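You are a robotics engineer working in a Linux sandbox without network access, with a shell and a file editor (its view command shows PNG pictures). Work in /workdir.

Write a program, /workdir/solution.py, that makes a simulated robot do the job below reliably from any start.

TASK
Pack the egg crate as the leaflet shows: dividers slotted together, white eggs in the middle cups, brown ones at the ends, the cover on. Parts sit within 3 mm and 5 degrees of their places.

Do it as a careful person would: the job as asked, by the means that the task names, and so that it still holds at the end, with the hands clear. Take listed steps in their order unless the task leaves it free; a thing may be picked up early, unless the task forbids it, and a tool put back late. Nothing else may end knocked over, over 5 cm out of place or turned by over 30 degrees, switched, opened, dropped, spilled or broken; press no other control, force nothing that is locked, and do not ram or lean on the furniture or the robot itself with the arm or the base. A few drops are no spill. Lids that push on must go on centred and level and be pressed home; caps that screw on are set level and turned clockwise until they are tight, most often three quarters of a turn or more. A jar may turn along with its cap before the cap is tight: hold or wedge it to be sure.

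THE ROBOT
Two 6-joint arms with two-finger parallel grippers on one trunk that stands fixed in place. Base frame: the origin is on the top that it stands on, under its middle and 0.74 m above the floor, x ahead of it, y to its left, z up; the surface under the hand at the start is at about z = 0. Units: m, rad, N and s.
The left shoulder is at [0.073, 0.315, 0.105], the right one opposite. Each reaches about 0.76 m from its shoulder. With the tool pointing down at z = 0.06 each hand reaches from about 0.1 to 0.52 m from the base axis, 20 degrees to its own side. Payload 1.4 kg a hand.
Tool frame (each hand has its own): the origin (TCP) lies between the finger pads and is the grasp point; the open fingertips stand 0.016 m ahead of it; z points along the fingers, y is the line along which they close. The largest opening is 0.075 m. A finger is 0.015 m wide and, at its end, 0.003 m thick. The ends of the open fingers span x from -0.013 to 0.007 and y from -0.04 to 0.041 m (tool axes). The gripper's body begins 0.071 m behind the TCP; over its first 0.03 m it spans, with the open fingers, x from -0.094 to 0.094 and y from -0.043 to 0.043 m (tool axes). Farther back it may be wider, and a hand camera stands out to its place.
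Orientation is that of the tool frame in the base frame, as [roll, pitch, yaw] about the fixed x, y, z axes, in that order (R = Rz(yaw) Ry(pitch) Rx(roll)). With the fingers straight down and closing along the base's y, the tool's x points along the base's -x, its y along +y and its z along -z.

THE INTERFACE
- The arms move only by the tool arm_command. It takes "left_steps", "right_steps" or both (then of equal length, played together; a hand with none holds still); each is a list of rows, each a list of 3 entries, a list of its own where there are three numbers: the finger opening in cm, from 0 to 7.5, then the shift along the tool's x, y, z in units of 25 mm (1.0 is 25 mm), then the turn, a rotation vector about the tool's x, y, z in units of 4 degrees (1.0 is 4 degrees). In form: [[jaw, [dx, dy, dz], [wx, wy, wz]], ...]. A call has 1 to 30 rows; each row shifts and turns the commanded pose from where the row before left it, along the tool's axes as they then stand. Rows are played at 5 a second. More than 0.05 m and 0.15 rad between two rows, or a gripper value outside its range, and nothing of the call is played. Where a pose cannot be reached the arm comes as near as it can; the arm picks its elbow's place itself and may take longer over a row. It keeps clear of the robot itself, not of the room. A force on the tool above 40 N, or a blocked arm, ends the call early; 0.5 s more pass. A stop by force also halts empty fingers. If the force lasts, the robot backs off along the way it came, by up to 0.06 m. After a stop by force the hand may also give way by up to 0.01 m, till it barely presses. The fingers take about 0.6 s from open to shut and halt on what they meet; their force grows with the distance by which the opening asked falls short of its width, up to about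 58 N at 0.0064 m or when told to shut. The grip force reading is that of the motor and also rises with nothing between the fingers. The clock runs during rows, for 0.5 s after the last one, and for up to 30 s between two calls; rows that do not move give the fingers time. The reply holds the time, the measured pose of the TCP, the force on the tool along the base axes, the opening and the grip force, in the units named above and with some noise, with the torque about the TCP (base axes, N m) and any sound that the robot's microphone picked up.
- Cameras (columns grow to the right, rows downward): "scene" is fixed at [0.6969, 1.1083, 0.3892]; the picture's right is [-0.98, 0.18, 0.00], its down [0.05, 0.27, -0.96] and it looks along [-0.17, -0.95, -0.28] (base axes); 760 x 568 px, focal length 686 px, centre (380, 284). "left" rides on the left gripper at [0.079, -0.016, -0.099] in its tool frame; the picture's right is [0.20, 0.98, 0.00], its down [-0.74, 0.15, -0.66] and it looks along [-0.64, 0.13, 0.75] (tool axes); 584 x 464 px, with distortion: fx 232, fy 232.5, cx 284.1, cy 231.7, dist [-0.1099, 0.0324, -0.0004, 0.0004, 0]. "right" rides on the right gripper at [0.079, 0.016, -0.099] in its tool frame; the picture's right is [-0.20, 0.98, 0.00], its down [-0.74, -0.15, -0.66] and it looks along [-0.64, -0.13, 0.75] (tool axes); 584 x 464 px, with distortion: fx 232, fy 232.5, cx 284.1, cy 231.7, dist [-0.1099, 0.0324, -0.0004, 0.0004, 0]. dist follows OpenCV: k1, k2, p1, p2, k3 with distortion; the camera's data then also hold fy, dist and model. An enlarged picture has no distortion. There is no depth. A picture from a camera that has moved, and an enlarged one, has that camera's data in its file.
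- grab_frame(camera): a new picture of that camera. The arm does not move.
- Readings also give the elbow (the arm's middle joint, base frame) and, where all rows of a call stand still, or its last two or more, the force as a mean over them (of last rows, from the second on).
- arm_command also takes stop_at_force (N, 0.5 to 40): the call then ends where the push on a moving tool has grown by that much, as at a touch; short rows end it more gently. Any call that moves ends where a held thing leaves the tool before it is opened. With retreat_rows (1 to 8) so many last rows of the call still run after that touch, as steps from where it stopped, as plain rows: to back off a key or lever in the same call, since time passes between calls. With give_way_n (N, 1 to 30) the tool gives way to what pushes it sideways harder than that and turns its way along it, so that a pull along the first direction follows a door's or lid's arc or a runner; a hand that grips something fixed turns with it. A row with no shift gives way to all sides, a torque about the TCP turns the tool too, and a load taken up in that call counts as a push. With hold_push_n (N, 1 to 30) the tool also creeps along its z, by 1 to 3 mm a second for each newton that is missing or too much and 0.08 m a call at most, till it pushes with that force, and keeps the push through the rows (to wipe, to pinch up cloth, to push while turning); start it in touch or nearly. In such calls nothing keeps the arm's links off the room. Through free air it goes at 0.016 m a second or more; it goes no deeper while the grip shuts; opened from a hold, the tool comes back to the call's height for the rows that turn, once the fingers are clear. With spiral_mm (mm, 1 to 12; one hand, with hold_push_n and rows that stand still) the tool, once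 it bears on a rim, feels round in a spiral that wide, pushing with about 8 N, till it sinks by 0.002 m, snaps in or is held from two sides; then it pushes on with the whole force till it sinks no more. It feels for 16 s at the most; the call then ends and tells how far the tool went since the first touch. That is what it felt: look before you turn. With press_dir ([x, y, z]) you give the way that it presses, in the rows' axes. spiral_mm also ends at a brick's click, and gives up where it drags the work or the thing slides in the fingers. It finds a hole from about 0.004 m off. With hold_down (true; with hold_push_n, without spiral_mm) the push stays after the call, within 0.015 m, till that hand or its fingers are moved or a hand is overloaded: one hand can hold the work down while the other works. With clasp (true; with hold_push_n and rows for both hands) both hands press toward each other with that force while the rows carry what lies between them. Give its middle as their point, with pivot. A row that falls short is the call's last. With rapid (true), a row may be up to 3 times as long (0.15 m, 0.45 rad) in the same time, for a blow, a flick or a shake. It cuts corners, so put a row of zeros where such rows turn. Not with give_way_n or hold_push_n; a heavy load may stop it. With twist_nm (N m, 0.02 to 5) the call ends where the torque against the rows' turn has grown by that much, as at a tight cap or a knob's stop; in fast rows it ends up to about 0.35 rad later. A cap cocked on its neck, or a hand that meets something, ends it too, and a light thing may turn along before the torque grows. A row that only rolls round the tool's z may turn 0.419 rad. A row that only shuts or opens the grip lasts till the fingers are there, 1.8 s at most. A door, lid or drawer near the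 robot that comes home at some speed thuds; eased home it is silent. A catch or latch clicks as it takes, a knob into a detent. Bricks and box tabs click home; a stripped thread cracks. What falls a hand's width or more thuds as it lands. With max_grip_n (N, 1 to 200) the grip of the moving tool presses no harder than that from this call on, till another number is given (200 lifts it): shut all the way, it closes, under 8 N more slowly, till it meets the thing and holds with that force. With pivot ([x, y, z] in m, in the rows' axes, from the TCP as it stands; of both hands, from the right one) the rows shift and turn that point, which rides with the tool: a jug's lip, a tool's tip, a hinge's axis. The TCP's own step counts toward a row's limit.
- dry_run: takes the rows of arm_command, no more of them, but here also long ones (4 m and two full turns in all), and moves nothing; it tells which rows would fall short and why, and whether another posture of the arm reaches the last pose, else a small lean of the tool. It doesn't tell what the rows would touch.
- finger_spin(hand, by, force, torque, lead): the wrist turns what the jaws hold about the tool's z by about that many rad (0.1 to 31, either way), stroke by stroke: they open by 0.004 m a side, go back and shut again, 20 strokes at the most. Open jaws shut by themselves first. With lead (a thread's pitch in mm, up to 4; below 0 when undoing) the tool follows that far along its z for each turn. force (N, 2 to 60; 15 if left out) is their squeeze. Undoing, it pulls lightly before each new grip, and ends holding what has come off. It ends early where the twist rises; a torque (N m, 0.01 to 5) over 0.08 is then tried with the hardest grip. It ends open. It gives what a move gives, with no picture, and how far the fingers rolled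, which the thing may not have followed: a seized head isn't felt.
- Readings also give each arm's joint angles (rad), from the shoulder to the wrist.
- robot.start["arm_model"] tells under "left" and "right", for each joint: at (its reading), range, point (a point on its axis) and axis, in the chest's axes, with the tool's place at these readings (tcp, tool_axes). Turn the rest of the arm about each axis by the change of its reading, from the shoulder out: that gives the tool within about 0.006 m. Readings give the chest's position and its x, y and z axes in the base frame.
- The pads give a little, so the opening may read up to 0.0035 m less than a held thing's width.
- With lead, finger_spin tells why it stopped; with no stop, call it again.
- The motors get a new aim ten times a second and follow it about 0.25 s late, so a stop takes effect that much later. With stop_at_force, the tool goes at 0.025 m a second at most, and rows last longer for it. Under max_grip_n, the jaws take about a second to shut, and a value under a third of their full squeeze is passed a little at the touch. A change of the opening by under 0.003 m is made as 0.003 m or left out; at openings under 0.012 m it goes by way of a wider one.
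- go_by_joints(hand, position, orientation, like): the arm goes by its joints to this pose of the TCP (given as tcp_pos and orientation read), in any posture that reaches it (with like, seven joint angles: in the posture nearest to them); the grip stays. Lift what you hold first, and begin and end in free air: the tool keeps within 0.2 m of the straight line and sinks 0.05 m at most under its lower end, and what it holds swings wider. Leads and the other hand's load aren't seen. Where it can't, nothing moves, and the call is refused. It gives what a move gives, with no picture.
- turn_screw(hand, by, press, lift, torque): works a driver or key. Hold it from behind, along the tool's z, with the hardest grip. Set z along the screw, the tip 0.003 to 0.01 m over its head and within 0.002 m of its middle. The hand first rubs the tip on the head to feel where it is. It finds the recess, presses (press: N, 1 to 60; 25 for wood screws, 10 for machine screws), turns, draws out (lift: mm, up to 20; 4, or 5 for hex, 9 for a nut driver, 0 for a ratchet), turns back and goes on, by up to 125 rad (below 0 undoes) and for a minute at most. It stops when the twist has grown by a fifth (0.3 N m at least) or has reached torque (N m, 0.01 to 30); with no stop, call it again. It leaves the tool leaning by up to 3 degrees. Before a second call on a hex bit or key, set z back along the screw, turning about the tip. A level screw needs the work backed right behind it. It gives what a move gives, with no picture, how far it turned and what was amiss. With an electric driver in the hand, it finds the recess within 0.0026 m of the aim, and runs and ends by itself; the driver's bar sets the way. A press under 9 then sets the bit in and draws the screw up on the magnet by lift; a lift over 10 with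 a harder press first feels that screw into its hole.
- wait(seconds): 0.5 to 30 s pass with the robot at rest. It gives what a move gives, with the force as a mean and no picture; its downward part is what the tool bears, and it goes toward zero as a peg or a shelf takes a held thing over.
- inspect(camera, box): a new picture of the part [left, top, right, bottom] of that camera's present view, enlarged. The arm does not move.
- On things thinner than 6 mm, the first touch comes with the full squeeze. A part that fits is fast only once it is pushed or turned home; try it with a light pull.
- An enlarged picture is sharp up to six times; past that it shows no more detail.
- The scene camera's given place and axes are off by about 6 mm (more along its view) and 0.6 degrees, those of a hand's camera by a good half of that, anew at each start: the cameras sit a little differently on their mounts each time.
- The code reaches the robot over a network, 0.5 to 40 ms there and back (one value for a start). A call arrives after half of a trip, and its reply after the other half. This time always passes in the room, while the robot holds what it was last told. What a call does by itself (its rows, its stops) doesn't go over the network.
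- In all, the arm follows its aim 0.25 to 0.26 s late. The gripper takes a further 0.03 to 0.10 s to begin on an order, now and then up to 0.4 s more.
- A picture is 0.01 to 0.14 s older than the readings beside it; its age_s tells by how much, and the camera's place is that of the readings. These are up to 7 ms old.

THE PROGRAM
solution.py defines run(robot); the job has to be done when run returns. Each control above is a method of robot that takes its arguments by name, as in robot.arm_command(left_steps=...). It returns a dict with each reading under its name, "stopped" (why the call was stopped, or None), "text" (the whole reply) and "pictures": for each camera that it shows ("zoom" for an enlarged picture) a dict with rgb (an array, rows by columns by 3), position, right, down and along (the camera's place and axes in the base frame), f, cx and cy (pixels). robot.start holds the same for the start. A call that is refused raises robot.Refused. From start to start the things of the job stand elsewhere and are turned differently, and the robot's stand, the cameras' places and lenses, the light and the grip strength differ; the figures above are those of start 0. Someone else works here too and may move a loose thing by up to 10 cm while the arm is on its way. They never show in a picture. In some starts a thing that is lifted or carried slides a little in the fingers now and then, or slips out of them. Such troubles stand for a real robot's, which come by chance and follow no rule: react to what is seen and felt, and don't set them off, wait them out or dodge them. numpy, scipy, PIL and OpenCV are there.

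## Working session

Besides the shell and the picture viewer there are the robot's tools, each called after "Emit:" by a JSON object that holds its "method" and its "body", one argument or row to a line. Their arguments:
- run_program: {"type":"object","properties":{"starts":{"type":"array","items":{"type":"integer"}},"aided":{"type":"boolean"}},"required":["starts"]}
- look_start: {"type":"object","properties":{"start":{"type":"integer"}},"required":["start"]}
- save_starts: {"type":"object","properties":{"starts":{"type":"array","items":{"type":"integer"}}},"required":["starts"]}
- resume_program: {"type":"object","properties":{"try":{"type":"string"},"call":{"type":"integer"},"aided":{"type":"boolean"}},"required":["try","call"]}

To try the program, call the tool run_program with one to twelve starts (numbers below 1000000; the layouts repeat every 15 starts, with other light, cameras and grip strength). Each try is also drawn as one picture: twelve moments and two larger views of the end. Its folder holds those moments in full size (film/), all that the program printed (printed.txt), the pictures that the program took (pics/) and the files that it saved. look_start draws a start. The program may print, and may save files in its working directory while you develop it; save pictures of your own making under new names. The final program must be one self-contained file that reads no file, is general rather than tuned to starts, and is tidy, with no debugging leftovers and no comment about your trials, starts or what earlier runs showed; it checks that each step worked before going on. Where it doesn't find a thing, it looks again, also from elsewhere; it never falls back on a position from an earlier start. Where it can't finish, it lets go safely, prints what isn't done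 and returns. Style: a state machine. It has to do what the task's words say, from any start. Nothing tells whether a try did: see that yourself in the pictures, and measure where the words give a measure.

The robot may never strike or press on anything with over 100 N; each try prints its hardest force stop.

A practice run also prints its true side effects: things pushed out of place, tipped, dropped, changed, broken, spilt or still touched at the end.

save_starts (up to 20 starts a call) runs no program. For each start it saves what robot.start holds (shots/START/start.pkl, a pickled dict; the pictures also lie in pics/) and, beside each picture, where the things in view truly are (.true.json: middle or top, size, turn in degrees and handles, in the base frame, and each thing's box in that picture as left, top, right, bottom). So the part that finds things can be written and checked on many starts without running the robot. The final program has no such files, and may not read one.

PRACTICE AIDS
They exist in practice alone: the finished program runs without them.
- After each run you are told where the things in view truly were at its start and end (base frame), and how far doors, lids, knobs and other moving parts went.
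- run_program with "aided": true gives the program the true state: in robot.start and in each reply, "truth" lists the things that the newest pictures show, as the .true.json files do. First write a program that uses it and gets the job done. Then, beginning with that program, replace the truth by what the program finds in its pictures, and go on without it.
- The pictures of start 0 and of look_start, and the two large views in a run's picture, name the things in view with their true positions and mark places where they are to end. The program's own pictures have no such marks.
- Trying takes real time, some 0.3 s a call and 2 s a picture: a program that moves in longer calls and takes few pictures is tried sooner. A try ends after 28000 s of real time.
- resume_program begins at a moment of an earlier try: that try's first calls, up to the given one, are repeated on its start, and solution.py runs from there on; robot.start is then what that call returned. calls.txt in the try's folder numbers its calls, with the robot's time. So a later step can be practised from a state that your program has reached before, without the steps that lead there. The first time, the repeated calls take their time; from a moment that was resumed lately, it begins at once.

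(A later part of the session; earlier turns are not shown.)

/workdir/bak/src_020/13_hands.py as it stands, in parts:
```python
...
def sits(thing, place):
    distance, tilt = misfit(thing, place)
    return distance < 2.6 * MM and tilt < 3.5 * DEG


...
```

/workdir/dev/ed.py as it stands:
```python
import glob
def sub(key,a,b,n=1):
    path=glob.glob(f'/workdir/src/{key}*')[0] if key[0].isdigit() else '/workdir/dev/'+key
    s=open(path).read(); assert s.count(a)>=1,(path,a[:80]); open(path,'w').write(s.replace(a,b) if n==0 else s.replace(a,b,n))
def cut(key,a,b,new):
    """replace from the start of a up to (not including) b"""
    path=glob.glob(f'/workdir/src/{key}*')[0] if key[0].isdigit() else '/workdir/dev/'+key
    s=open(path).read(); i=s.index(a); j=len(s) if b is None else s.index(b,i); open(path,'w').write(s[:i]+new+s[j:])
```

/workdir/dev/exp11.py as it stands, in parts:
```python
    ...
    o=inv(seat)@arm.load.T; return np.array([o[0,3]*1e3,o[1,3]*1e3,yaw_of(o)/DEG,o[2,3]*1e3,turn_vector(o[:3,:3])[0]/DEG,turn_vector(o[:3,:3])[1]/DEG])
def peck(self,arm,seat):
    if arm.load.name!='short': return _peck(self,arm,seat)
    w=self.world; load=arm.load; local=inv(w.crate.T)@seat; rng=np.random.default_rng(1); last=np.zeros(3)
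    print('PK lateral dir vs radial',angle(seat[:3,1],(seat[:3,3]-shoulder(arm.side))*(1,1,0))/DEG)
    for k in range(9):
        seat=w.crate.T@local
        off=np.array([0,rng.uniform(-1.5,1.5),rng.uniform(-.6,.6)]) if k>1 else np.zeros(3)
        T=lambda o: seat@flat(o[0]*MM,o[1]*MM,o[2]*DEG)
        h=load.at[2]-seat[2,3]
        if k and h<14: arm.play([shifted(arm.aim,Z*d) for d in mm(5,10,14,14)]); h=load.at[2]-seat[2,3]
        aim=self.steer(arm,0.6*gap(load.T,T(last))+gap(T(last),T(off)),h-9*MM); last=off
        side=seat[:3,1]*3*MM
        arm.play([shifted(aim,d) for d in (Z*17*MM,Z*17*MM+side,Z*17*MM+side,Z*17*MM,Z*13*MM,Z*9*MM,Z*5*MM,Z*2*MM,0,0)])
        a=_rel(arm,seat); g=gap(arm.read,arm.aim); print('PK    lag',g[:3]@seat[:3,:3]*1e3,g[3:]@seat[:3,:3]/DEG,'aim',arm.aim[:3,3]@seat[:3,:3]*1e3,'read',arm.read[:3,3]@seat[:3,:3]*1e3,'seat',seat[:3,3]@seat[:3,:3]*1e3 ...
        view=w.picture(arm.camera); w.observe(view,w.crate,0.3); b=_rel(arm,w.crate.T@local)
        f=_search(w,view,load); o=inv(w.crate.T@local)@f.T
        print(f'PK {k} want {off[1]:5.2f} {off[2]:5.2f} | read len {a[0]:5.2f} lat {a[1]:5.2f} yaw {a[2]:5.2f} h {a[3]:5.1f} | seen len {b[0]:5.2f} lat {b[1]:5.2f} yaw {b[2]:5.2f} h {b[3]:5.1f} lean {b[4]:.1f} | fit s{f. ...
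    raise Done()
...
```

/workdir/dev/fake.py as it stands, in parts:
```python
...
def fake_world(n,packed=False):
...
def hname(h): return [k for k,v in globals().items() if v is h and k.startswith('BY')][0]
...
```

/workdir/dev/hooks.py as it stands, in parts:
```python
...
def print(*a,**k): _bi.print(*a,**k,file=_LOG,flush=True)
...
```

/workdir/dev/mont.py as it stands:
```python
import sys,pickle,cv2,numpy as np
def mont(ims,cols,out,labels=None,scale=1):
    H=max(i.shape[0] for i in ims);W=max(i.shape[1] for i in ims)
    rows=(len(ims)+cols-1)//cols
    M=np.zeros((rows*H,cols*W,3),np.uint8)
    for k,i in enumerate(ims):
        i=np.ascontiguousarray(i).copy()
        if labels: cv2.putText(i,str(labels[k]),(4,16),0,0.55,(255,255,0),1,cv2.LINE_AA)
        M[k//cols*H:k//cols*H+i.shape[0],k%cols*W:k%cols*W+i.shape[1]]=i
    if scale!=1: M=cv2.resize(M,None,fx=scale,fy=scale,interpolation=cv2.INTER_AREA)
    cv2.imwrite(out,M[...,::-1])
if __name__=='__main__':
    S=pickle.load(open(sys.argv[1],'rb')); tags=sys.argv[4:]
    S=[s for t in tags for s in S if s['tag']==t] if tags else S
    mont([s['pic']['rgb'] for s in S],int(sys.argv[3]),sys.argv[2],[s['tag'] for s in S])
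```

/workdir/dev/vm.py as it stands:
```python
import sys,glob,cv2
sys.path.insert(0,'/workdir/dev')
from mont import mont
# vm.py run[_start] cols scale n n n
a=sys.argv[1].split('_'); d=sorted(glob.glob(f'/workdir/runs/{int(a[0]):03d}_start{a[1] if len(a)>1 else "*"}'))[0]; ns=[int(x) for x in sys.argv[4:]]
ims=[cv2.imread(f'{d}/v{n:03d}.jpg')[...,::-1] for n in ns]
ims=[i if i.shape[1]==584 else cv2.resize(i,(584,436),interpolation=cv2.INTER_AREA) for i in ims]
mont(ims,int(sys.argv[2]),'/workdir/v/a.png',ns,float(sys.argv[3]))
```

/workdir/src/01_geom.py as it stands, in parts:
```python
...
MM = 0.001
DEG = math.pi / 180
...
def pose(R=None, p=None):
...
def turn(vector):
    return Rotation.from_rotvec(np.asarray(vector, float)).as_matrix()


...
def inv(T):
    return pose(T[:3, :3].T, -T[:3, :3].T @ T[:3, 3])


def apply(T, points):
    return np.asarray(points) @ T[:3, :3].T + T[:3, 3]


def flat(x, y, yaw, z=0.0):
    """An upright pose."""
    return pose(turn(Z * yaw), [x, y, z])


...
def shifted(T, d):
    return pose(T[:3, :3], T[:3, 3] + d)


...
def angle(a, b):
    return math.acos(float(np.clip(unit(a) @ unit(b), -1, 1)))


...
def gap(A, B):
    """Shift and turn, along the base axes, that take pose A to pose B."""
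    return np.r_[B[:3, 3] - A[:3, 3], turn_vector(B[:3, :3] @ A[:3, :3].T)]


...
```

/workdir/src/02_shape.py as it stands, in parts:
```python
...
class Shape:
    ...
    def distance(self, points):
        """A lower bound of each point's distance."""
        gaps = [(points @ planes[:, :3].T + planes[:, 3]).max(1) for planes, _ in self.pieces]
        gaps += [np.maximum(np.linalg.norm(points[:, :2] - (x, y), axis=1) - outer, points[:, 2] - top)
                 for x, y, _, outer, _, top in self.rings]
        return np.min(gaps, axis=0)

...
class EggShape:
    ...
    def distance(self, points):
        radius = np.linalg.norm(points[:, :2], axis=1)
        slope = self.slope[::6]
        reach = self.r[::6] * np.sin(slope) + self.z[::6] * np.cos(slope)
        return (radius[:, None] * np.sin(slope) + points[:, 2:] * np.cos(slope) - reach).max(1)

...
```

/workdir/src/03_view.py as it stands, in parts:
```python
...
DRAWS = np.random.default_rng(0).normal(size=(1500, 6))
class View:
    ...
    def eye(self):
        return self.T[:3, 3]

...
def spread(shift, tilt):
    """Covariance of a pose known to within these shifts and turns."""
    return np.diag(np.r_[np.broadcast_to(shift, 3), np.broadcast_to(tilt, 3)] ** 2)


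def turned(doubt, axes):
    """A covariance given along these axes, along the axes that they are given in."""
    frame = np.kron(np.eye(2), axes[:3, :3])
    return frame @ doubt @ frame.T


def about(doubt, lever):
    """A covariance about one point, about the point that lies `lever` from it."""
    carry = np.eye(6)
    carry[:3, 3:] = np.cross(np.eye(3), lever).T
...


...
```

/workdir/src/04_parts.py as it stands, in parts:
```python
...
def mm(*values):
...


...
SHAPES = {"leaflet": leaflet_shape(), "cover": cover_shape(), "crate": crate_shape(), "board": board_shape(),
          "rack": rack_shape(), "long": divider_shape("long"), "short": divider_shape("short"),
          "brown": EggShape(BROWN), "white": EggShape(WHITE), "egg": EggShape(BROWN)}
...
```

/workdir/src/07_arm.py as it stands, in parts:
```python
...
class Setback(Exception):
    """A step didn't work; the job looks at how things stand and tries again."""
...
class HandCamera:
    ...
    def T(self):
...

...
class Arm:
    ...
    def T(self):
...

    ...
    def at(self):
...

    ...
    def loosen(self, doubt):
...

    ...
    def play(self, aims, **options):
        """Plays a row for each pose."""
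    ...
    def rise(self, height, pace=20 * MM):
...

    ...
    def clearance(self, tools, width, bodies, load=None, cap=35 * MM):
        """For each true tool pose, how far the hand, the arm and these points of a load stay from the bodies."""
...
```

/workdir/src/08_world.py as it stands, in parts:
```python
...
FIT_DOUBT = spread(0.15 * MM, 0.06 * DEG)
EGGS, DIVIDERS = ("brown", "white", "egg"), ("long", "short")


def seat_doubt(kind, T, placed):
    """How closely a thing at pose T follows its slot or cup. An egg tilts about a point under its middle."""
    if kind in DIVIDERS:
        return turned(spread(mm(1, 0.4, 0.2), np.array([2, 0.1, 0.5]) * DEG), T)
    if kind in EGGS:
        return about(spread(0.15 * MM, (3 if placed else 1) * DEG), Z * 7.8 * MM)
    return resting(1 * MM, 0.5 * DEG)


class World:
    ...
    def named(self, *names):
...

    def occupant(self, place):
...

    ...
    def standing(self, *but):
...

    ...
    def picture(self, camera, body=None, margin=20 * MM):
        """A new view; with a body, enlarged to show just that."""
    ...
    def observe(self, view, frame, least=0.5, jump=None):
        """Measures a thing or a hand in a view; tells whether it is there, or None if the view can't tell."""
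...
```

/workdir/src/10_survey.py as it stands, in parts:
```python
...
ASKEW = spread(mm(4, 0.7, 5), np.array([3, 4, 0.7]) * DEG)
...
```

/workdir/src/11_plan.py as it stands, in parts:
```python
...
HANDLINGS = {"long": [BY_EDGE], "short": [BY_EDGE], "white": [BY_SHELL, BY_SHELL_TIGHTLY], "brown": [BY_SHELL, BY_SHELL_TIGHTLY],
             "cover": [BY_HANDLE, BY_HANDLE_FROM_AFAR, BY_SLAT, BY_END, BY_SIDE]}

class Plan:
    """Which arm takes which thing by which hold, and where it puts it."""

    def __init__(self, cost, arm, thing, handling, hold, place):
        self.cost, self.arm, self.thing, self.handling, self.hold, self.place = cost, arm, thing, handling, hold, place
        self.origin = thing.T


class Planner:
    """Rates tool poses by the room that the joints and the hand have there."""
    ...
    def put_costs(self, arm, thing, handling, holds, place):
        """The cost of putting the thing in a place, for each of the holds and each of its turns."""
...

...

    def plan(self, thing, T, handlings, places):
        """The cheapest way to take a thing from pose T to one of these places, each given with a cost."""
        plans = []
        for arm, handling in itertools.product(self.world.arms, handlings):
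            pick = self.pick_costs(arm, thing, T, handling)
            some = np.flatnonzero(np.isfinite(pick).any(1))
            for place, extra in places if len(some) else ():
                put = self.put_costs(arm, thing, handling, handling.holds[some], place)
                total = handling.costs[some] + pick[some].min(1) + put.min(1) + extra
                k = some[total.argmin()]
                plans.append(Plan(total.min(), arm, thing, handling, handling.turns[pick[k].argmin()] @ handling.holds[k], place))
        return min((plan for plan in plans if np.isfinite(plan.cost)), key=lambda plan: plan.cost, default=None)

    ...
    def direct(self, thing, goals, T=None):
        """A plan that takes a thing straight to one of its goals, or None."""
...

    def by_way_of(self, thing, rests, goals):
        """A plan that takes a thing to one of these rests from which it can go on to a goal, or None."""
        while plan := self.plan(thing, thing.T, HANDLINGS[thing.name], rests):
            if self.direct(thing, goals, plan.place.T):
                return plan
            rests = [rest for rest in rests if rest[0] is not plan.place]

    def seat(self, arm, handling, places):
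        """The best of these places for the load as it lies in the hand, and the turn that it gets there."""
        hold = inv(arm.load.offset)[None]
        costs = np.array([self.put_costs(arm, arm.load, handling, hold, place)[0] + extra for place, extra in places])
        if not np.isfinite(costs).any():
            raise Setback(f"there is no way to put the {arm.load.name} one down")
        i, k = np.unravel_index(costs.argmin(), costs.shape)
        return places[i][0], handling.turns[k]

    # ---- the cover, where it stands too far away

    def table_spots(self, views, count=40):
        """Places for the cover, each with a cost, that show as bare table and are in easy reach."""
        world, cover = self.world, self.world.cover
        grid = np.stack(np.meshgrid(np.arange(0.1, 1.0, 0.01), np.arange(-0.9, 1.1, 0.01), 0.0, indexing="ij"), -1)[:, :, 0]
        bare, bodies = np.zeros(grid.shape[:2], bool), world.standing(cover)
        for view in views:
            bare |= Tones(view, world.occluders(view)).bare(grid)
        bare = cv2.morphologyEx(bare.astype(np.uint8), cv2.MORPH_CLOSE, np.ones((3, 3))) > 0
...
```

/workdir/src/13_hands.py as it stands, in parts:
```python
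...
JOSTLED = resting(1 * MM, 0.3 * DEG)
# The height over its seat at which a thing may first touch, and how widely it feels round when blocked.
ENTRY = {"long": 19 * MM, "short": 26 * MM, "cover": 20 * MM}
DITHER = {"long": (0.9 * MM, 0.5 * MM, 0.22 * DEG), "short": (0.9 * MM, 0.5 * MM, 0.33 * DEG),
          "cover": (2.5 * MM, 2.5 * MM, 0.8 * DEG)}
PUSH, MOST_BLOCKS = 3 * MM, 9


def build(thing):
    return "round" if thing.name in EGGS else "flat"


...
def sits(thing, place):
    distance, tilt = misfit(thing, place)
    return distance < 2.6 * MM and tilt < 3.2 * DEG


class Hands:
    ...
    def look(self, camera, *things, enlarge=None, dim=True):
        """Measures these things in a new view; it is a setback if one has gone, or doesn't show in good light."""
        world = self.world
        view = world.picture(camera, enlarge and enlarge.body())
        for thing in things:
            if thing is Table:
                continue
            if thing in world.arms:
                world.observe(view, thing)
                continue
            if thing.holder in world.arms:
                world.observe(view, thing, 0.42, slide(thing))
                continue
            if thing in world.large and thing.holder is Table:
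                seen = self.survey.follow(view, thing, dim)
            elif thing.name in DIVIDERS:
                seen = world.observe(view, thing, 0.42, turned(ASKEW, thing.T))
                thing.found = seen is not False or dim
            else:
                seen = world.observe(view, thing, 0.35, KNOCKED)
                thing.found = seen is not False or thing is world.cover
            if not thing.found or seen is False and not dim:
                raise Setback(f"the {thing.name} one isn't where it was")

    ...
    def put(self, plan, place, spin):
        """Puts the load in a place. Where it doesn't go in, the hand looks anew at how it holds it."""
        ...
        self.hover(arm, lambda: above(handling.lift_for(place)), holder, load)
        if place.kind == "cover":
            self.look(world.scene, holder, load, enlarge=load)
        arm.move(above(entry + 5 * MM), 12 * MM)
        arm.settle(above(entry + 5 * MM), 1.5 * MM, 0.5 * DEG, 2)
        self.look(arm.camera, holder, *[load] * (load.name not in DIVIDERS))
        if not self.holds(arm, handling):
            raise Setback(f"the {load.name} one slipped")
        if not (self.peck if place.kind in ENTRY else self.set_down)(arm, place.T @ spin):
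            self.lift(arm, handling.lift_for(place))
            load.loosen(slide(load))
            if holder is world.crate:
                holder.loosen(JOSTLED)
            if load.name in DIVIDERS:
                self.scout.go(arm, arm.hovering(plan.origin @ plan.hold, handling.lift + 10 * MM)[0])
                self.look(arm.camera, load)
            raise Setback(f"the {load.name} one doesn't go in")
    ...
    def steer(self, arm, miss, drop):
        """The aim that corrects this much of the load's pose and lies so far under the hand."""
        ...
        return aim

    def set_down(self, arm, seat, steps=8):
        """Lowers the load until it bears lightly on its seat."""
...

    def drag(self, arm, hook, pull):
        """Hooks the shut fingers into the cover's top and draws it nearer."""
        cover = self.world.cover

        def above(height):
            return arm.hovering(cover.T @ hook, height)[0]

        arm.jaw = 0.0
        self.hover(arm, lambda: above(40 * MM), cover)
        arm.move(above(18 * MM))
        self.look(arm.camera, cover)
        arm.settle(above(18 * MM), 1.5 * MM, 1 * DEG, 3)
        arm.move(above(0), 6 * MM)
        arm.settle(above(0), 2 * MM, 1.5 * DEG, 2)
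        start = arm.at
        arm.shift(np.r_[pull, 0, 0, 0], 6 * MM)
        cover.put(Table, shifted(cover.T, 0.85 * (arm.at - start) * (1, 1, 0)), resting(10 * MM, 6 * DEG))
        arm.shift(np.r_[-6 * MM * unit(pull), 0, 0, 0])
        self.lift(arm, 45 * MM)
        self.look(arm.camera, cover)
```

```bash
cd /workdir; python3 dev/sum.py 22; python3 dev/sum.py 27; cat dev/lib.py | head -70; grep -n -E "(long|short)( wide)?: s" runs/022_start8/log.txt | cut -c1-110 | tail -42
```

```text
#### 022_start3
[[] leaf 5/0.0 cove 6/0.3 crat 6/-0.3 long 7/-0.1 b7 b7 w6 w6 b7 b9(tilt 83/84 h45)] L:long/25 <8 pecks> L:short/20 
  *50 Setback: the short one doesn't go in.* <14 pecks> 
  *74 Setback: the short one doesn't go in.* <14 pecks> <18 pecks> L:short/20 
  *137 Setback: the short one doesn't go in.* <13 pecks> <18 pecks> R:brown/33(SHELL 32,-159,21->brown 472,97) L:white/10 
  *219 Setback: the right arm stopped: it fell short.* L:white/10 L:white/10 L:brown/10 L:brown/10 L:brown/10 
  *319 The brown one doesn't sit well.* L:brown/24(SHELL_TIGHTLY 513,209,40->brown 514,209) 
  *356 Setback: the long one isn't where it was.* SEARCH@358 
  *358 The long one doesn't sit well.* [[]] 
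  *363 Setback: no long one can be brought to its place.* SEARCH@363 [[]] 
  *364 Setback: no long one can be brought to its place.* SEARCH@364 [[]] 
  *365 Setback: no long one can be brought to its place.* SEARCH@365 [[]] 
  *366 Setback: no long one can be brought to its place.* SEARCH@366 [[]] 
  *367 Setback: no long one can be brought to its place.* 
  *367 Not done: long, cover not in place.*
#### 022_start6
[[] leaf 19/-0.6 cove 16/-0.1 crat 17/-0.7 long 15/-0.5 w18 b17 b5(tilt 65/0 h-163) b17 w18 b18] L:long/20 J:crate J:crate <10 pecks> L:short/15 
  *57 Setback: the short one doesn't go in.* <14 pecks> 
  *81 Setback: the short one doesn't go in.* <16 pecks> <14 pecks> L:short/15 J:hand J:short 
  *139 Setback: the short one doesn't go in.* <12 pecks> <9 pecks> L:brown/0(SHELL 248,330,29->brown 372,115) L:white/10 L:white/20 L:brown/10 L:brown/10 L:brown/10 
  *315 The brown one doesn't sit well.* INSP l0/0.4 s0/0.1 s0/0.2 w1/1.1 b1/1.3 b4/4.6 b1/0.4 w1/0.6 b1/1.0 L:brown/7(SHELL_TIGHTLY 373,119,41->brown 372,118) INSP l0/0.6 s0/0.1 s0/0.1 w1/1.0 b1/1.2 b0/0.3 b1/0.4 w1/0.7 b1/1.1 L:cover/35(END 720,328,0->spot 340,390) 
  *351 Setback: the cover one isn't where it was.* SEARCH@355 [[]] L:cover/40(END 722,329,0->spot 340,390) 
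  *362 Setback: the cover one isn't where it was.* SEARCH@366 [[]] L:cover/50(END 724,329,0->spot 340,360) L:cover/10(HANDLE 340,360,0->cover 432,149) 
  *423 The crate is packed.*
#### 022_start8
[[] leaf 1/0.1 cove 2/0.0 crat 2/0.0 long 2/-0.1 e76 b2 w2 b2 w2 b6(tilt 86/84 h-43) b5(tilt 91/101 h-174)] L:long/0 <11 pecks> L:short/10 <7 pecks> L:short/0 
  *84 The short one doesn't sit well.* <9 pecks> L:short/30 J:short <8 pecks> R:brown/40(SHELL 265,-375,21->brown 231,61) 
  *137 !! right hand out of reach, approached as far as the arm can row 3 (row 3: joint 4 at its end (1 is at the sho* 
  *137 Setback: the right arm stopped: it fell short.* 
  *147 !! right hand out of reach, approached as far as the arm can row 5 (row 5: joint 4 at its end (1 is at the sho* R:brown/49(SHELL_TIGHTLY 509,-243,22->brown 219,121) J:brown 
  *168 Setback: the right arm stopped: it fell short.* 
  *175 Setback: there is no way to put the brown one down.* 
  *176 Setback: there is no way to put the brown one down.* 
  *176 Setback: there is no way to put the brown one down.* 
  *176 Setback: there is no way to put the brown one down.* 
  *176 Setback: there is no way to put the brown one down.* 
  *176 Not done: brown, white, white, brown, brown, cover not in place.*
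#### 022_start9
[[] leaf 16/-1.6 cove 22/-1.8 crat 16/-0.9 long 22/-0.9 b10 w9 w11 b10 b8 b15(tilt 109/113 h-156)] L:long/25 J:hand <8 pecks> L:short/25 
  *108 Setback: the short one doesn't go in.* <13 pecks> 
  *134 Setback: the short one doesn't go in.* <13 pecks> J:crate 
  *159 Setback: the crate one isn't where it was.* J:hand 
  *167 Setback: the short one doesn't go in.* <13 pecks> J:hand <6 pecks> SEARCH@208 J:hand [[]] L:short/25 J:hand 
  *214 Setback: the short one isn't where it was.* SEARCH@217 J:hand 
  *217 The short one doesn't sit well.* [[]] L:short/13 
  *248 Setback: the short one isn't where it was.* SEARCH@251 
  *251 The short one doesn't sit well.* [[]] L:short/9 
  *256 Setback: the short one isn't where it was.* SEARCH@259 
  *259 The short one doesn't sit well.* [[]] L:short/29 
  *264 Setback: the short one isn't where it was.* SEARCH@267 
  *267 The short one doesn't sit well.* [[]] L:short/1 
  *272 Setback: the short one isn't where it was.* 
  *275 Not done: short, short, brown, brown, white, white, brown, brown, cover not in place.*
#### 027_start3

#### 027_start6

#### 027_start9

  *0 Setback: the long one doesn't go in.*
import glob,pickle,json,sys,time
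for _f in sorted(glob.glob('/workdir/src/[01]*.py')):
    exec(compile(open(_f).read(),_f,'exec'))
sys.path.insert(0,'/workdir/dev')
from mont import mont
np.set_printoptions(precision=3,suppress=True,linewidth=170)
def load_shots(run): return {s['tag']:s for s in pickle.load(open(glob.glob(f'/workdir/runs/{run:03d}_*/shots.pkl')[0],'rb'))}
def draw(view,bodies,k=1,others=(),crop=None,found=True):
    im=cv2.resize(view.rgb,None,fx=k,fy=k,interpolation=cv2.INTER_CUBIC) if k!=1 else view.rgb.copy()
    for b in bodies:
        e=Edges(view,b,[o for o in list(bodies)+list(others) if o is not b])
        if not len(e): continue
        px=view.project(apply(b.T,e.points)); f,m=e.search(b.T,1.5,0.6)
        for p,q,mm in zip(px,f,m):
            ok=mm>0.4 and np.linalg.norm(p-q)<1.05
            c=(p+0.5)*k-0.5
            cv2.circle(im,(int(c[0]*16),int(c[1]*16)),14,(0,255,0) if ok else (255,0,0),-1,cv2.LINE_AA,4)
    if crop: im=im[crop[1]*k:crop[3]*k,crop[0]*k:crop[2]*k]
    return im
def truth_T(th,z=0): return flat(th['centre'][0],th['centre'][1],th['yaw']*DEG,z)
def fmt(d): return f'{np.round(d[:3]*1e3,1)}mm {np.round(d[3:]/DEG,2)}deg'
def calibrate(make,par,items,prior,fixed=(),rounds=4,others=lambda it:(),verbose=True):
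    """items: list of dict(view,T). Bundle-adjust shape parameters."""
    names=[k for k in par if k not in fixed]
    for rnd in range(rounds):
        sh=make(**par); shs=[make(**{**par,k:par[k]+0.002}) for k in names]
        n=len(names); H=np.eye(n)/3**2; g=np.zeros(n)
        for it in items:
            v=it['view']
            f=fit_pose([v],Body(sh,it['T']),prior,others(it),reaches=(4,2,1.5) if rnd<2 else (2,1.5)); it['T']=T=f.T; it['fit']=f
            e=Edges(v,Body(sh,T),others(it)); reach=[5,3,2,1.5,1.5,1.5,1.5,1.5][rnd]
            px,m=e.search(T,reach,0.6); miss,J=e.linearised(T,px)
            eye=apply(inv(T),v.eye); p0=v.project(apply(T,e.points))
            Js=np.column_stack([((v.project(apply(T,s.edges(eye)[0][e.index]))-p0)*e.across).sum(1)/0.002 if len(s.edges(eye)[0])==len(sh.edges(eye)[0]) else np.zeros(len(e)) for s in shs])
            w=m/(1+(miss/(0.5*reach))**2)**2/0.6**2
            A=J.T@(J*w[:,None])+prior; B=J.T@(Js*w[:,None]); C=Js.T@(Js*w[:,None])
            H+=C-B.T@np.linalg.solve(A,B); g+=Js.T@(w*miss)-B.T@np.linalg.solve(A,J.T@(w*miss))
        d=np.linalg.solve(H,g); sd=np.sqrt(np.diag(np.linalg.inv(H)))
        for k,x in zip(names,d): par[k]+=x
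    if verbose:
        print({k:f'{par[k]:.2f}±{s:.2f}' for k,s in zip(names,sd)})
        print([f"{it['fit'].support:.2f}/{it['fit'].misfit:.2f}" for it in items])
    return par
def load_pic(path):
    d=json.load(open(path[:-4]+'.json')); d={k:(np.array(v) if isinstance(v,list) else v) for k,v in d.items()}
    d['rgb']=cv2.imread(path)[...,::-1].copy(); return d
def reading(r,h): return pose(Rotation.from_euler('xyz',r[h+'_orientation']).as_matrix(),r[h+'_tcp_pos'])
def load_start(s):
    d=pickle.load(open(f'/workdir/shots/{s}/start.pkl','rb'))
    d['truth']=json.load(open(f'/workdir/shots/{s}/pics/000_scene.true.json'))['things']; return d
def render(view,bodies,step=2):
    u,v=np.meshgrid(np.arange(0,view.width,step),np.arange(0,view.height,step)); px=np.c_[u.ravel(),v.ravel()]
    d,n,s,i=cast_all(bodies,view.eye,view.rays(px))
    return i.reshape(u.shape),n.reshape(u.shape+(3,))
def outline(view,bodies,im=None):
    i,n=render(view,bodies,1); im=view.rgb.copy() if im is None else im
    e=np.zeros(i.shape,bool); e[1:]|=i[1:]!=i[:-1]; e[:,1:]|=i[:,1:]!=i[:,:-1]
    im[e]=(0,255,0); return im
import types as _ty
_m=_ty.ModuleType('sol'); sys.modules['sol']=_m
for _c in (Shape,EggShape,Group,Body): setattr(_m,_c.__name__,_c)
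def load_cases(run,start=None):
    C=[]
    for f in sorted(glob.glob(f'/workdir/runs/{run:03d}_start{"*" if start is None else start}/cases.pkl')):
        views={}
        for c in pickle.load(open(f,'rb')): c['run']=f.split('/')[-2]; C.append(c)
    return C
def case_view(c):
    v=View(c['pic']); v.T=c['VT']; return v
62:   see v11 left long: s0.67 n275 (-0.0 0.1 -0.3 | 0.38 -0.48 -0.09)
64:   see v12 left long: s0.61 n206 (0.2 -0.5 0.2 | -0.16 0.18 -0.14)
65:   see v12 left long wide: s0.62 n208 (0.2 -1.4 1.3 | -1.22 0.38 0.01)
67:   see v13 left long: s0.76 n131 (0.0 0.2 -1.2 | 0.53 0.25 0.00)
71:   see v14 left long: s0.57 n97 (0.1 -0.0 -0.4 | -0.09 -0.25 -0.00)
72:   see v14 left long wide: s0.53 n101 (2.5 0.7 -1.4 | 0.52 -3.90 -0.64)
89:   see v16 left long: s0.55 n173 (-0.6 0.2 -0.1 | 0.23 0.01 -0.08)
90:   see v16 left long wide: s0.61 n193 (-0.9 0.1 0.5 | 0.28 0.36 -0.08)
97:   see v17 left short: s0.59 n157 (-0.2 0.4 -0.9 | 0.40 0.29 -0.00)
98:   see v17 left short wide: s0.59 n155 (-0.2 0.5 -1.2 | 0.54 0.29 -0.02)
100:   see v18 left short: s0.64 n151 (-0.1 -0.2 -0.0 | 0.22 0.12 -0.17)
102:   see v19 left short: s0.85 n116 (0.0 0.4 -0.8 | 0.15 -0.11 -0.19)
106:   see v20 left short: s0.49 n67 (0.1 -0.1 -0.1 | -0.11 -0.06 0.03)
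107:   see v20 left short wide: s0.49 n67 (0.1 -0.1 -0.1 | -0.14 -0.02 0.07)
120:   see v22 left short: s0.42 n89 (0.7 0.6 0.1 | 0.01 -0.07 0.22)
121:   see v22 left short wide: s0.49 n100 (-0.1 2.1 5.0 | 1.21 -0.18 0.42)
128:   see v23 left short: s0.67 n182 (-0.1 0.1 -0.5 | 0.45 0.51 0.04)
130:   see v24 left short: s0.67 n183 (0.0 -0.2 -0.2 | -0.01 0.12 -0.28)
132:   see v25 left short: s0.86 n144 (0.1 -0.0 0.4 | 0.91 -0.27 -0.20)
136:   see v26 left short: s0.56 n97 (-0.1 0.2 0.6 | 0.34 0.05 0.29)
137:   see v26 left short wide: s0.57 n101 (-0.1 0.5 3.2 | 1.59 -0.45 0.81)
152:   see v28 left short: s0.65 n116 (-0.2 1.8 0.3 | -1.08 4.04 0.34)
160:   see v29 left short: s0.58 n127 (0.7 -0.5 -0.3 | 1.04 -2.93 0.10)
161:   see v29 left short wide: s0.58 n135 (-0.3 2.1 2.3 | 2.43 -2.65 0.22)
163:   see v30 left short: s0.65 n105 (-0.4 -0.5 0.0 | 0.36 -0.88 -0.18)
165:   see v31 left short: s0.42 n71 (-0.8 -0.2 -3.4 | -1.28 -1.07 1.37)
166:   see v31 left short wide: s0.58 n92 (1.4 -5.2 -7.4 | -8.49 -1.99 0.32)
171:   see v32 left short: s0.61 n98 (0.9 -1.6 -2.1 | -0.74 -0.16 -0.16)
172:   see v32 left short wide: s0.63 n99 (1.0 -1.7 -2.2 | -0.89 -0.09 -0.15)
186:   see v34 left short: s0.65 n127 (0.4 0.3 -0.3 | 0.10 0.29 -0.07)
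```

```bash
cd /workdir; grep -n -E "(long|short)( wide)?: s|INSP|== insp" runs/022_start3/log.txt runs/022_start6/log.txt | cut -c1-130 | tail -60 | sed 's/runs.022_//; s/.log.txt//' | tail -52; python3 dev/vm.py 22_8 2 1 22 34
```

```text
start6:190:   see v31 left short: s0.72 n194 (0.3 0.4 -0.6 | 0.97 0.10 0.09)
start6:192:   see v32 left short: s0.06 n16 (-0.6 0.8 0.1 | 0.04 0.32 -0.16)
start6:193:   see v32 left short wide: s0.20 n41 (-9.7 -4.2 -0.4 | -5.35 1.32 0.21)
start6:195:   see v33 left short: s0.57 n85 (1.2 0.2 -2.4 | 0.77 0.31 0.12)
start6:196:   see v33 left short wide: s0.77 n119 (-7.5 -7.2 -10.1 | -1.01 1.72 0.06)
start6:201:   see v34 left short: s0.56 n85 (0.2 0.1 -1.4 | 0.25 0.32 -0.11)
start6:202:   see v34 left short wide: s0.58 n86 (-2.1 1.2 1.5 | -0.98 -1.68 -0.52)
start6:218:   see v36 left short: s0.81 n128 (0.4 0.5 -1.5 | 0.51 -0.69 -0.13)
start6:224:   see v37 left short: s0.45 n70 (-0.0 0.0 -0.2 | 0.09 0.09 -0.07)
start6:225:   see v37 left short wide: s0.56 n87 (-0.1 0.3 -0.5 | -0.35 -1.13 -0.27)
start6:240:   see v39 left short: s0.61 n117 (-0.2 -0.3 -0.0 | 0.24 -0.17 -0.07)
start6:241:   see v39 left short wide: s0.66 n115 (-0.3 -0.3 0.5 | 0.67 0.45 -0.02)
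start6:411:== inspect call 315 cpu 54
start6:413:   see v78 left long: s0.51 n61 (0.6 0.0 0.1 | -1.20 -1.51 0.25)
start6:414:   see v78 left long wide: s0.30 n99 (-2.4 -2.3 15.8 | -1.36 1.33 0.81)
start6:415:   see v78 left short: s0.53 n35 (-0.5 -0.1 0.2 | -0.42 0.31 0.13)
start6:416:   see v78 left short wide: s0.32 n44 (0.6 -0.9 14.4 | 4.58 0.56 0.09)
start6:417:   see v78 left short: s0.74 n87 (-0.6 -0.2 0.1 | -0.56 0.36 0.10)
start6:425:   see v79 left long: s0.71 n126 (-0.5 -0.8 0.4 | -0.13 -0.55 0.21)
start6:426:   see v79 left short: s0.54 n41 (0.4 -0.1 0.1 | 0.43 -0.36 -0.02)
start6:427:   see v79 left short wide: s0.70 n52 (0.9 -0.4 0.3 | 1.18 0.10 0.45)
start6:428:   see v79 left short: s0.55 n27 (-0.1 0.2 0.0 | 0.31 -0.22 -0.03)
start6:429:   see v79 left short wide: s0.60 n29 (-0.2 0.1 0.3 | 0.69 -0.47 -0.02)
start6:437:   INSP long (0.1 -0.3 -0.0 | -0.00 -0.60 -179.91) TRUE d[-17.6   -0.7    0.28] tilt 0 (est 0.4)
start6:438:   INSP short (-0.0 0.2 -0.0 | -0.06 0.02 0.12) TRUE d[-17.83  -0.97   0.36] tilt 0 (est 0.1)
start6:439:   INSP short (0.3 0.4 0.0 | -0.33 0.01 -0.01) TRUE d[-17.48  -0.76   0.29] tilt 0 (est 0.2)
start6:440:   INSP white (0.1 -0.1 0.1 | 0.82 0.56 45.01) TRUE d[-17.73  -0.75   0.42] tilt 1 (est 1.1)
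start6:441:   INSP brown (-0.2 0.0 0.0 | 0.45 -1.36 -29.97) TRUE d[-17.28  -0.75   0.18] tilt 1 (est 1.3)
start6:442:   INSP brown None TRUE d[-18.26  -0.49   0.39] tilt 4 (est 4.6)
start6:443:   INSP brown (0.0 -0.0 -0.0 | 0.18 0.22 74.99) TRUE d[-18.45  -0.68   0.43] tilt 1 (est 0.4)
start6:444:   INSP white (0.0 -0.1 -0.0 | 0.52 -0.45 150.00) TRUE d[-17.63  -0.54   0.32] tilt 1 (est 0.6)
start6:445:   INSP brown (0.1 0.1 0.0 | -0.33 0.88 74.99) TRUE d[-18.02  -1.23   0.2 ] tilt 1 (est 1.0)
start6:473:== inspect call 342 cpu 63
start6:475:   see v86 left long: s0.50 n70 (-0.2 -0.4 0.1 | -0.38 -0.45 0.10)
start6:476:   see v86 left long wide: s0.28 n94 (-1.3 -1.9 12.5 | 2.77 2.12 -0.27)
start6:477:   see v86 left short: s0.55 n36 (-0.8 0.2 0.1 | -0.55 0.33 0.09)
start6:478:   see v86 left short wide: s0.27 n37 (1.8 -1.7 12.5 | 3.50 0.80 -0.40)
start6:479:   see v86 left short: s0.76 n89 (-0.1 -0.3 -0.1 | -0.31 0.34 -0.03)
start6:487:   see v87 left long: s0.75 n139 (-0.3 -0.2 0.6 | 0.08 -0.20 0.14)
start6:488:   see v87 left short: s0.60 n46 (0.3 0.0 0.0 | 0.50 -0.40 -0.07)
start6:489:   see v87 left short wide: s0.57 n43 (1.1 -0.6 -0.0 | 0.67 -0.04 0.17)
start6:490:   see v87 left short: s0.59 n29 (-0.1 0.2 -0.1 | 0.22 -0.18 -0.01)
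start6:491:   see v87 left short wide: s0.60 n29 (-0.2 0.1 0.2 | 0.62 -0.49 -0.06)
start6:498:   INSP long (-0.0 -0.3 0.0 | -0.01 -0.95 -179.84) TRUE d[-17.67  -0.92   0.33] tilt 0 (est 0.6)
start6:499:   INSP short (0.2 0.3 0.0 | -0.04 0.02 0.12) TRUE d[-17.97  -0.99   0.4 ] tilt 0 (est 0.1)
start6:500:   INSP short (0.4 0.4 0.0 | -0.24 0.01 -0.02) TRUE d[-17.5   -0.87   0.31] tilt 0 (est 0.1)
start6:501:   INSP white (0.1 -0.1 0.2 | 0.72 0.62 45.03) TRUE d[-17.69  -0.85   0.5 ] tilt 1 (est 1.0)
start6:502:   INSP brown (-0.2 0.0 0.0 | 0.36 -1.33 -29.98) TRUE d[-17.26  -0.83   0.21] tilt 1 (est 1.2)
start6:503:   INSP brown (-0.0 0.0 -0.1 | 0.16 0.20 149.99) TRUE d[-17.63  -0.05   0.38] tilt 0 (est 0.3)
start6:504:   INSP brown (0.0 -0.0 -0.0 | 0.37 0.09 74.99) TRUE d[-18.36  -0.79   0.43] tilt 1 (est 0.4)
start6:505:   INSP white (0.1 -0.1 -0.0 | 0.67 -0.52 150.00) TRUE d[-17.57  -0.62   0.33] tilt 1 (est 0.7)
start6:506:   INSP brown (0.1 0.1 0.0 | -0.30 1.07 74.99) TRUE d[-17.99  -1.27   0.23] tilt 1 (est 1.1)
```

View /workdir/v/a.png

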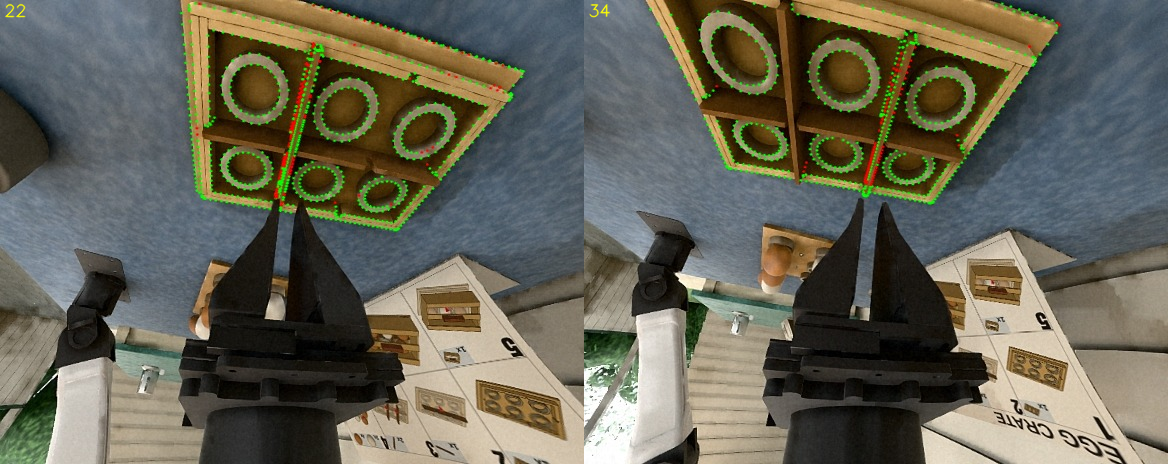

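```bash
cd /workdir; cp -r src bak/src_030; cat > /tmp/e.py <<'EOF'
exec(open('/workdir/dev/ed.py').read())
cut('13','# The height over its seat','def build','''# The height over its seat at which a thing may first touch, and how widely it feels round when blocked.
ENTRY = {"long": 19 * MM, "short": 26 * MM, "cover": 20 * MM}
DITHER = {"long": (0.7 * MM, 0.3 * MM, 0.22 * DEG), "short": (0.7 * MM, 0.3 * MM, 0.33 * DEG),
          "cover": (3.5 * MM, 3.5 * MM, 1.2 * DEG)}
PUSH, MOST_BLOCKS = 3 * MM, 12
# The rows of a peck, sideways and upward. The swing to one side takes up the joints' play alike each time.
PECK = [mm(0, side, up) for side, up in ((0, 17), (2.5, 17), (2.5, 17), (0, 17), (0, 13), (0, 9), (0, 5), (0, 2), (0, 0), (0, 0))]


''')
sub('13','''            elif thing.name in DIVIDERS:
''','''            elif thing.name in DIVIDERS and thing.holder is world.crate:
                # Deep in its grooves it shows too little to be missed; only a clear fit counts.
                seen = world.observe(view, thing, 0.5, turned(ASKEW, thing.T)) or None
            elif thing.name in DIVIDERS:
''')
sub('13','''(self.peck if place.kind in ENTRY else self.set_down)(arm, place.T @ spin):''','''(self.peck(arm, place, spin) if place.kind in ENTRY else self.set_down(arm, place.T @ spin)):''')
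cut('13','    def peck(','    def drag(','''    def peck(self, arm, place, spin):
        """Lowers the load into a narrow seat in light pushes. Where it is blocked, the hand looks how far off
        it is, lifts it and comes down anew; if that doesn't help it feels round as well."""
        world, load, seat = self.world, arm.load, place.T @ spin
        aside, lag, blocks, stuck = np.eye(4), 1.5 * MM, 0, False
        lowest = load.at[2] - seat[2, 3]
        while blocks <= MOST_BLOCKS:
            miss, rows = 0.5 * gap(load.T, seat @ aside), [Z * 1.2 * MM, 0, 0]
            if stuck:
                place.holder.loosen(JOSTLED / 9)
                world.observe(world.picture(arm.camera), place.holder, 0.3)
                seat, before = place.T @ spin, aside
                aside = flat(*DRAWS[blocks, :3] * DITHER[load.name] * np.clip((blocks - 2) / 6, 0, 1))
                miss = (0.65 * gap(load.T, seat @ before) + gap(seat @ before, seat @ aside)) * (1, 1, 0, 0, 0, 1)
                rows = PECK @ seat[:3, :3].T
            push = PUSH if 11 * MM < lowest < 23 * MM else 2 * PUSH
            aim = self.steer(arm, miss, load.at[2] - seat[2, 3] - lowest + push + lag)
            arm.play([shifted(aim, row) for row in rows])
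            height = load.at[2] - seat[2, 3]
            sunk, lowest = lowest - height, min(lowest, height)
            stuck = sunk < 1.2 * MM
            if height < (4 * MM if stuck else -1 * MM):
                arm.rise(arm.read[2, 3] - arm.aim[2, 3] - lag)
                return True
            if height > 18.5 * MM and lag < 5 * MM:
                lag, stuck = min(lag + 0.7 * max(push - sunk, 0), 5 * MM), False
            blocks += stuck
        return False

''')
sub('13','tilt < 3.2 * DEG','tilt < 3.5 * DEG')
sub('08','np.array([2, 0.1, 0.5]) * DEG), T)','np.array([0.7 if placed else 2, 0.1, 0.5]) * DEG), T)')
sub('08','''        return about(spread(0.15 * MM, (3 if placed else 1) * DEG), Z * 7.8 * MM)''','''        return about(spread(0.15 * MM, (3 if placed else 1) * DEG), T[:3, :3] @ -EGG_PIVOT)''')
sub('08','''EGGS, DIVIDERS = ("brown", "white", "egg"), ("long", "short")
''','''EGGS, DIVIDERS = ("brown", "white", "egg"), ("long", "short")
EGG_PIVOT = mm(0, 0, -7.8)
''')
EOF
python3 /tmp/e.py; cat > /tmp/t.py <<'EOF'
exec(open('/workdir/dev/lib.py').read())
from scipy.optimize import minimize
sh=SHAPES['brown']; a=np.linspace(0,2*np.pi,72,endpoint=False); ring=np.c_[15.5*MM*np.cos(a),15.5*MM*np.sin(a),0*a+21*MM]
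def low(R,x):
    lo,hi=0.02,0.06
    for _ in range(25):
        z=(lo+hi)/2
        if sh.distance(apply(inv(pose(R,[x,0,z])),ring)).min()<0: lo=z
        else: hi=z
    return z
for t in (0,5,10,20,30,40,50,60,75,90):
    R=turn(Y*t*DEG); xs=np.arange(-3,8,0.25)*MM; zs=[low(R,x) for x in xs]; k=np.argmin(zs)
    p=mm(0,0,38)+EGG_PIVOT-R@EGG_PIVOT
    print(t,xs[k]*1e3,round(zs[k]*1e3,1),'pivot model',p*1e3)
EOF
python3 /tmp/t.py; cat dev/fake.py dev/t11.py
```

```text
0 0.0 38.4 pivot model [ 0.  0. 38.]
5 0.75 38.5 pivot model [ 0.68  0.   37.97]
10 1.5 38.7 pivot model [ 1.354  0.    37.882]
20 3.0 39.1 pivot model [ 2.668  0.    37.53 ]
30 4.500000000000001 39.6 pivot model [ 3.9    0.    36.955]
40 5.5 39.8 pivot model [ 5.014  0.    36.175]
50 6.0 39.9 pivot model [ 5.975  0.    35.214]
60 5.25 39.6 pivot model [ 6.755  0.    34.1  ]
75 1.25 39.1 pivot model [ 7.534  0.    32.219]
90 -2.75 38.9 pivot model [ 7.8  0.  30.2]
exec(open('/workdir/dev/lib.py').read())
class Fake:
    class Refused(Exception): pass
    def __init__(s,n): s.start=load_start(n)
    def grab_frame(s,camera): return s.start
def fake_world(n,packed=False):
    r=Fake(n); w=World(r); T=r.start['truth']
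    def get(k): return [t for t in T if k in t['name']]
    for th,k,z in((w.crate,'egg crate',CRATE_FEET),(w.cover,'crate cover',0),(w.leaflet,'leaflet',0)):
        if get(k): th.put(Table,truth_T(get(k)[0],z),resting(1e-3,.01))
    if get('leaflet'): pass
    L,S=get('long div'),get('short div')
    if L and len(S)==2:
        mid=min(S,key=lambda s:np.linalg.norm(np.subtract(s['centre'],L[0]['centre'])))
        d=np.subtract(L[0]['centre'],mid['centre']); w.rack.put(Table,flat(*mid['centre'][:2],math.atan2(d[1],d[0])-math.pi/2),resting(1e-3,.01))
    E=get('hen'); on=[e for e in E if abs(e['centre'][2]-.038)<.002]
    best=None
    for c in BOARD_CUPS:
        B=flat(*on[0]['centre'][:2],on[0]['yaw']*DEG)@pose(p=-c*(1,1,0))
        k=sum(min(np.linalg.norm(apply(B,c2)-e['centre']) for c2 in BOARD_CUPS)<.004 for e in on)
        if best is None or k>best[0]: best=(k,B)
    w.board.put(Table,best[1],resting(1e-3,.01))
    w.things=[t for t in w.things if t.name!='egg']
    if packed:
        for t,g in zip(w.named('long','short'),w.goals): w.seat(t,g,g.offset)
    if packed==2:
        for g in w.goals[3:9]: w.seat(w.add(g.kind),g,g.offset)
    else:
        for e in E:
            t=w.add(e['name'].split()[0])
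            if e in on:
                c=min(w.cups,key=lambda c:np.linalg.norm(c.T[:3,3]-e['centre'])); w.seat(t,c,c.offset)
            else: t.put(Table,pose(turn(Z*e['yaw']*DEG)@turn(Y*e['tilt']*DEG),e['centre']),resting(1e-3,.01))
    return w
def hname(h): return [k for k,v in globals().items() if v is h and k.startswith('BY')][0]
def show(p):
    if not p: return 'None'
    T=p.thing.T@p.hold
    return f"{p.arm.name} {hname(p.handling)} c{p.cost:.2f} tilt {angle(T[:3,2],-Z)/DEG:.0f} hold {p.hold[:3,3]*1e3} -> {p.place.kind} {p.place.T[:2,3]*1e3} {yaw_of(p.place.T)/DEG:.0f}"
exec(open('/workdir/dev/fake.py').read())
for n in range(15):
    t=time.time(); w=fake_world(n); P=Planner(w); out=[]
    def el(p):
        if not p: return 'None'
        T=p.thing.T@p.hold
        return f"{p.arm.name[0]}{hname(p.handling)[3:7]} c{p.cost:.1f} t{angle(T[:3,2],-Z)/DEG:.0f} e{p.arm.joints(T)[2]:.2f}"
    for th in w.named('long','short') if w.rack.found else ():
        out.append(el(P.direct(th,[(g,0) for g in w.goals if g.kind==th.name])))
    w=fake_world(n,2); P=Planner(w)
    if w.cover.found:
        p=P.direct(w.cover,[(w.goals[-1],0)]); out.append('cover '+el(p))
        if not p:
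            out.append('can '+','.join(hname(h)[3:] for h in HANDLINGS['cover'] if any(np.isfinite(P.pick_costs(a,w.cover,w.cover.T,h)).any() for a in w.arms)))
            if not P.can_take(w.cover):
                try: a,h,pull=P.hook(); out.append(f'hook {a.name} {np.linalg.norm(pull)*1e3:.0f} e{a.joints(w.cover.T@h)[2]:.2f}')
                except Setback as e: out.append(str(e))
    print(n,' | '.join(out))
```

```bash
cd /workdir; cat > /tmp/e.py <<'EOF'
exec(open('/workdir/dev/ed.py').read())
sub('11','''class Plan:
    """Which arm takes which thing by which hold, and where it puts it."""

    def __init__(self, cost, arm, thing, handling, hold, place):
        self.cost, self.arm, self.thing, self.handling, self.hold, self.place = cost, arm, thing, handling, hold, place
        self.origin = thing.T
''','''def leans(thing):
    """The ways in which a thing may rest on its way, the upright one first: an egg may lean in a cup."""
    angles = np.array([0, 15, -15, 30, -30] if thing.name in EGGS else [0]) * DEG
    return [pose(turn(Y * lean), -X * EGG_PIVOT[2] * math.sin(lean)) for lean in angles]


class Plan:
    """Which arm takes which thing by which hold, and in which place and pose it leaves it."""

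    def __init__(self, cost, arm, thing, handling, hold, place, rest):
        self.cost, self.arm, self.thing, self.handling, self.hold = cost, arm, thing, handling, hold
        self.origin, self.place, self.rest = thing.T, place, rest
''')
sub('11','def plan(self, thing, T, handlings, places):','def plan(self, thing, T, handlings, places, lean=np.eye(4)):')
sub('11','put = self.put_costs(arm, thing, handling, handling.holds[some], place)','put = self.put_costs(arm, thing, handling, lean @ handling.holds[some], place)')
sub('11','''                k = some[total.argmin()]
                plans.append(Plan(total.min(), arm, thing, handling, handling.turns[pick[k].argmin()] @ handling.holds[k], place))
''','''                k = total.argmin()
                hold = handling.turns[pick[some[k]].argmin()] @ handling.holds[some[k]]
                plans.append(Plan(total[k], arm, thing, handling, hold, place, place.T @ handling.turns[put[k].argmin()] @ lean))
''')
cut('11','    def by_way_of(','    # ---- the cover, where','''    def by_way_of(self, thing, rests, goals):
        """A plan that takes a thing to one of these rests from which it can go on to a goal, or None."""
        plans = []
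        for lean in leans(thing):
            left = rests
            while plan := self.plan(thing, thing.T, HANDLINGS[thing.name], left, lean):
                if self.direct(thing, goals, plan.rest):
                    plans.append(plan)
                    break
                left = [rest for rest in left if rest[0] is not plan.place]
        return min(plans, key=lambda plan: plan.cost, default=None)

    def seat(self, arm, handling, places):
        """The best of these places for the load as it lies in the hand, and the turn that it gets there."""
        hold = inv(arm.load.offset)
        squared = flat(0, 0, math.atan2(hold[0, 1], hold[1, 1]) * (arm.load.name in EGGS))
        for lean in leans(arm.load):
            holds = (lean @ squared @ hold)[None]
            costs = np.array([self.put_costs(arm, arm.load, handling, holds, place)[0] + extra for place, extra in places])
            if np.isfinite(costs).any():
                i, k = np.unravel_index(costs.argmin(), costs.shape)
                return places[i][0], handling.turns[k] @ lean @ squared
        raise Setback(f"there is no way to put the {arm.load.name} one down")

''')
EOF
python3 /tmp/e.py; cat > dev/t13.py <<'EOF'
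exec(open('/workdir/dev/fake.py').read())
for n in (3,5,6,8,9,10,12,13,14):
    w=fake_world(n,1); P=Planner(w)
    for e in w.named('brown','white'):
        if e.place: continue
        goals=[(g,0) for g in w.goals if g.kind==e.name]; rests=goals+[(c,0) for c in w.cups if not w.occupant(c)]
        t=time.time(); p=P.direct(e,goals); t1=time.time(); q=P.by_way_of(e,rests,goals); t2=time.time()
        f=lambda p: 'None' if not p else f"{p.arm.name[0]} {hname(p.handling)[3:]} c{p.cost:.2f} pick tilt {angle((e.T@p.hold)[:3,2],-Z)/DEG:.0f} lean {angle(p.rest[:3,2],Z)/DEG:.0f} {p.place.kind} clear {p.arm.clearance((e.T@p.hold)[None],p.handling.opening,w.standing(e))[0]*1e3:.1f}"
        print(n,(e.at*1e3).round(),round(angle(e.T[:3,2],Z)/DEG),'|',f(p),'|',f(q),f'{t1-t:.1f} {t2-t1:.1f}s')
EOF
python3 dev/t13.py
```

```text
3 [  30. -159.   21.] 84 | r SHELL_TIGHTLY c7.67 pick tilt 43 lean 0 brown clear -2.4 | r SHELL c1.86 pick tilt 15 lean 30 egg clear 4.7 0.1 2.1s
5 [116. -74.  28.] 0 | l SHELL c0.91 pick tilt 10 lean 0 brown clear 13.9 | r SHELL c0.31 pick tilt 0 lean 0 egg clear 15.4 0.3 6.1s
5 [194. 213.  28.] 0 | l SHELL c0.84 pick tilt 0 lean 0 brown clear 16.3 | l SHELL c0.29 pick tilt 10 lean 15 egg clear 12.0 0.3 5.9s
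6 [264. 327.  28.] 0 | l SHELL c0.98 pick tilt 10 lean 0 brown clear 13.3 | l SHELL c0.26 pick tilt 0 lean 0 egg clear 23.5 0.2 4.3s
8 [ 499. -245.   22.] 101 | r SHELL_TIGHTLY c5.80 pick tilt 43 lean 0 brown clear -2.1 | r SHELL_TIGHTLY c3.48 pick tilt 34 lean 30 egg clear -0.5 0.1 1.9s
8 [ 251. -388.   21.] 84 | r SHELL c2.03 pick tilt 34 lean 0 brown clear 12.7 | r SHELL c0.82 pick tilt 14 lean 30 egg clear 12.7 0.1 2.6s
9 [332. 161.  23.] 113 | None | l SHELL_TIGHTLY c3.58 pick tilt 36 lean 30 egg clear 0.4 0.1 1.2s
10 [ 195. -168.   21.] 84 | None | r SHELL c1.07 pick tilt 4 lean 30 egg clear 12.0 0.2 2.2s
12 [ 116. -125.   28.] 0 | l SHELL c0.89 pick tilt 10 lean 0 brown clear 21.2 | r SHELL c0.32 pick tilt 0 lean 0 egg clear 12.4 0.2 4.7s
13 [ 253. -202.   28.] 0 | r SHELL c1.37 pick tilt 20 lean 0 brown clear 19.4 | r SHELL c0.23 pick tilt 10 lean 15 egg clear 16.1 0.2 4.6s
14 [  -1. -133.   21.] 76 | None | r SHELL c1.03 pick tilt 16 lean 30 egg clear 11.7 0.1 2.3s
14 [243. 188.  21.] 84 | l SHELL_TIGHTLY c4.30 pick tilt 34 lean 0 brown clear -1.1 | l SHELL c0.84 pick tilt 14 lean 30 egg clear 10.3 0.2 2.7s
```

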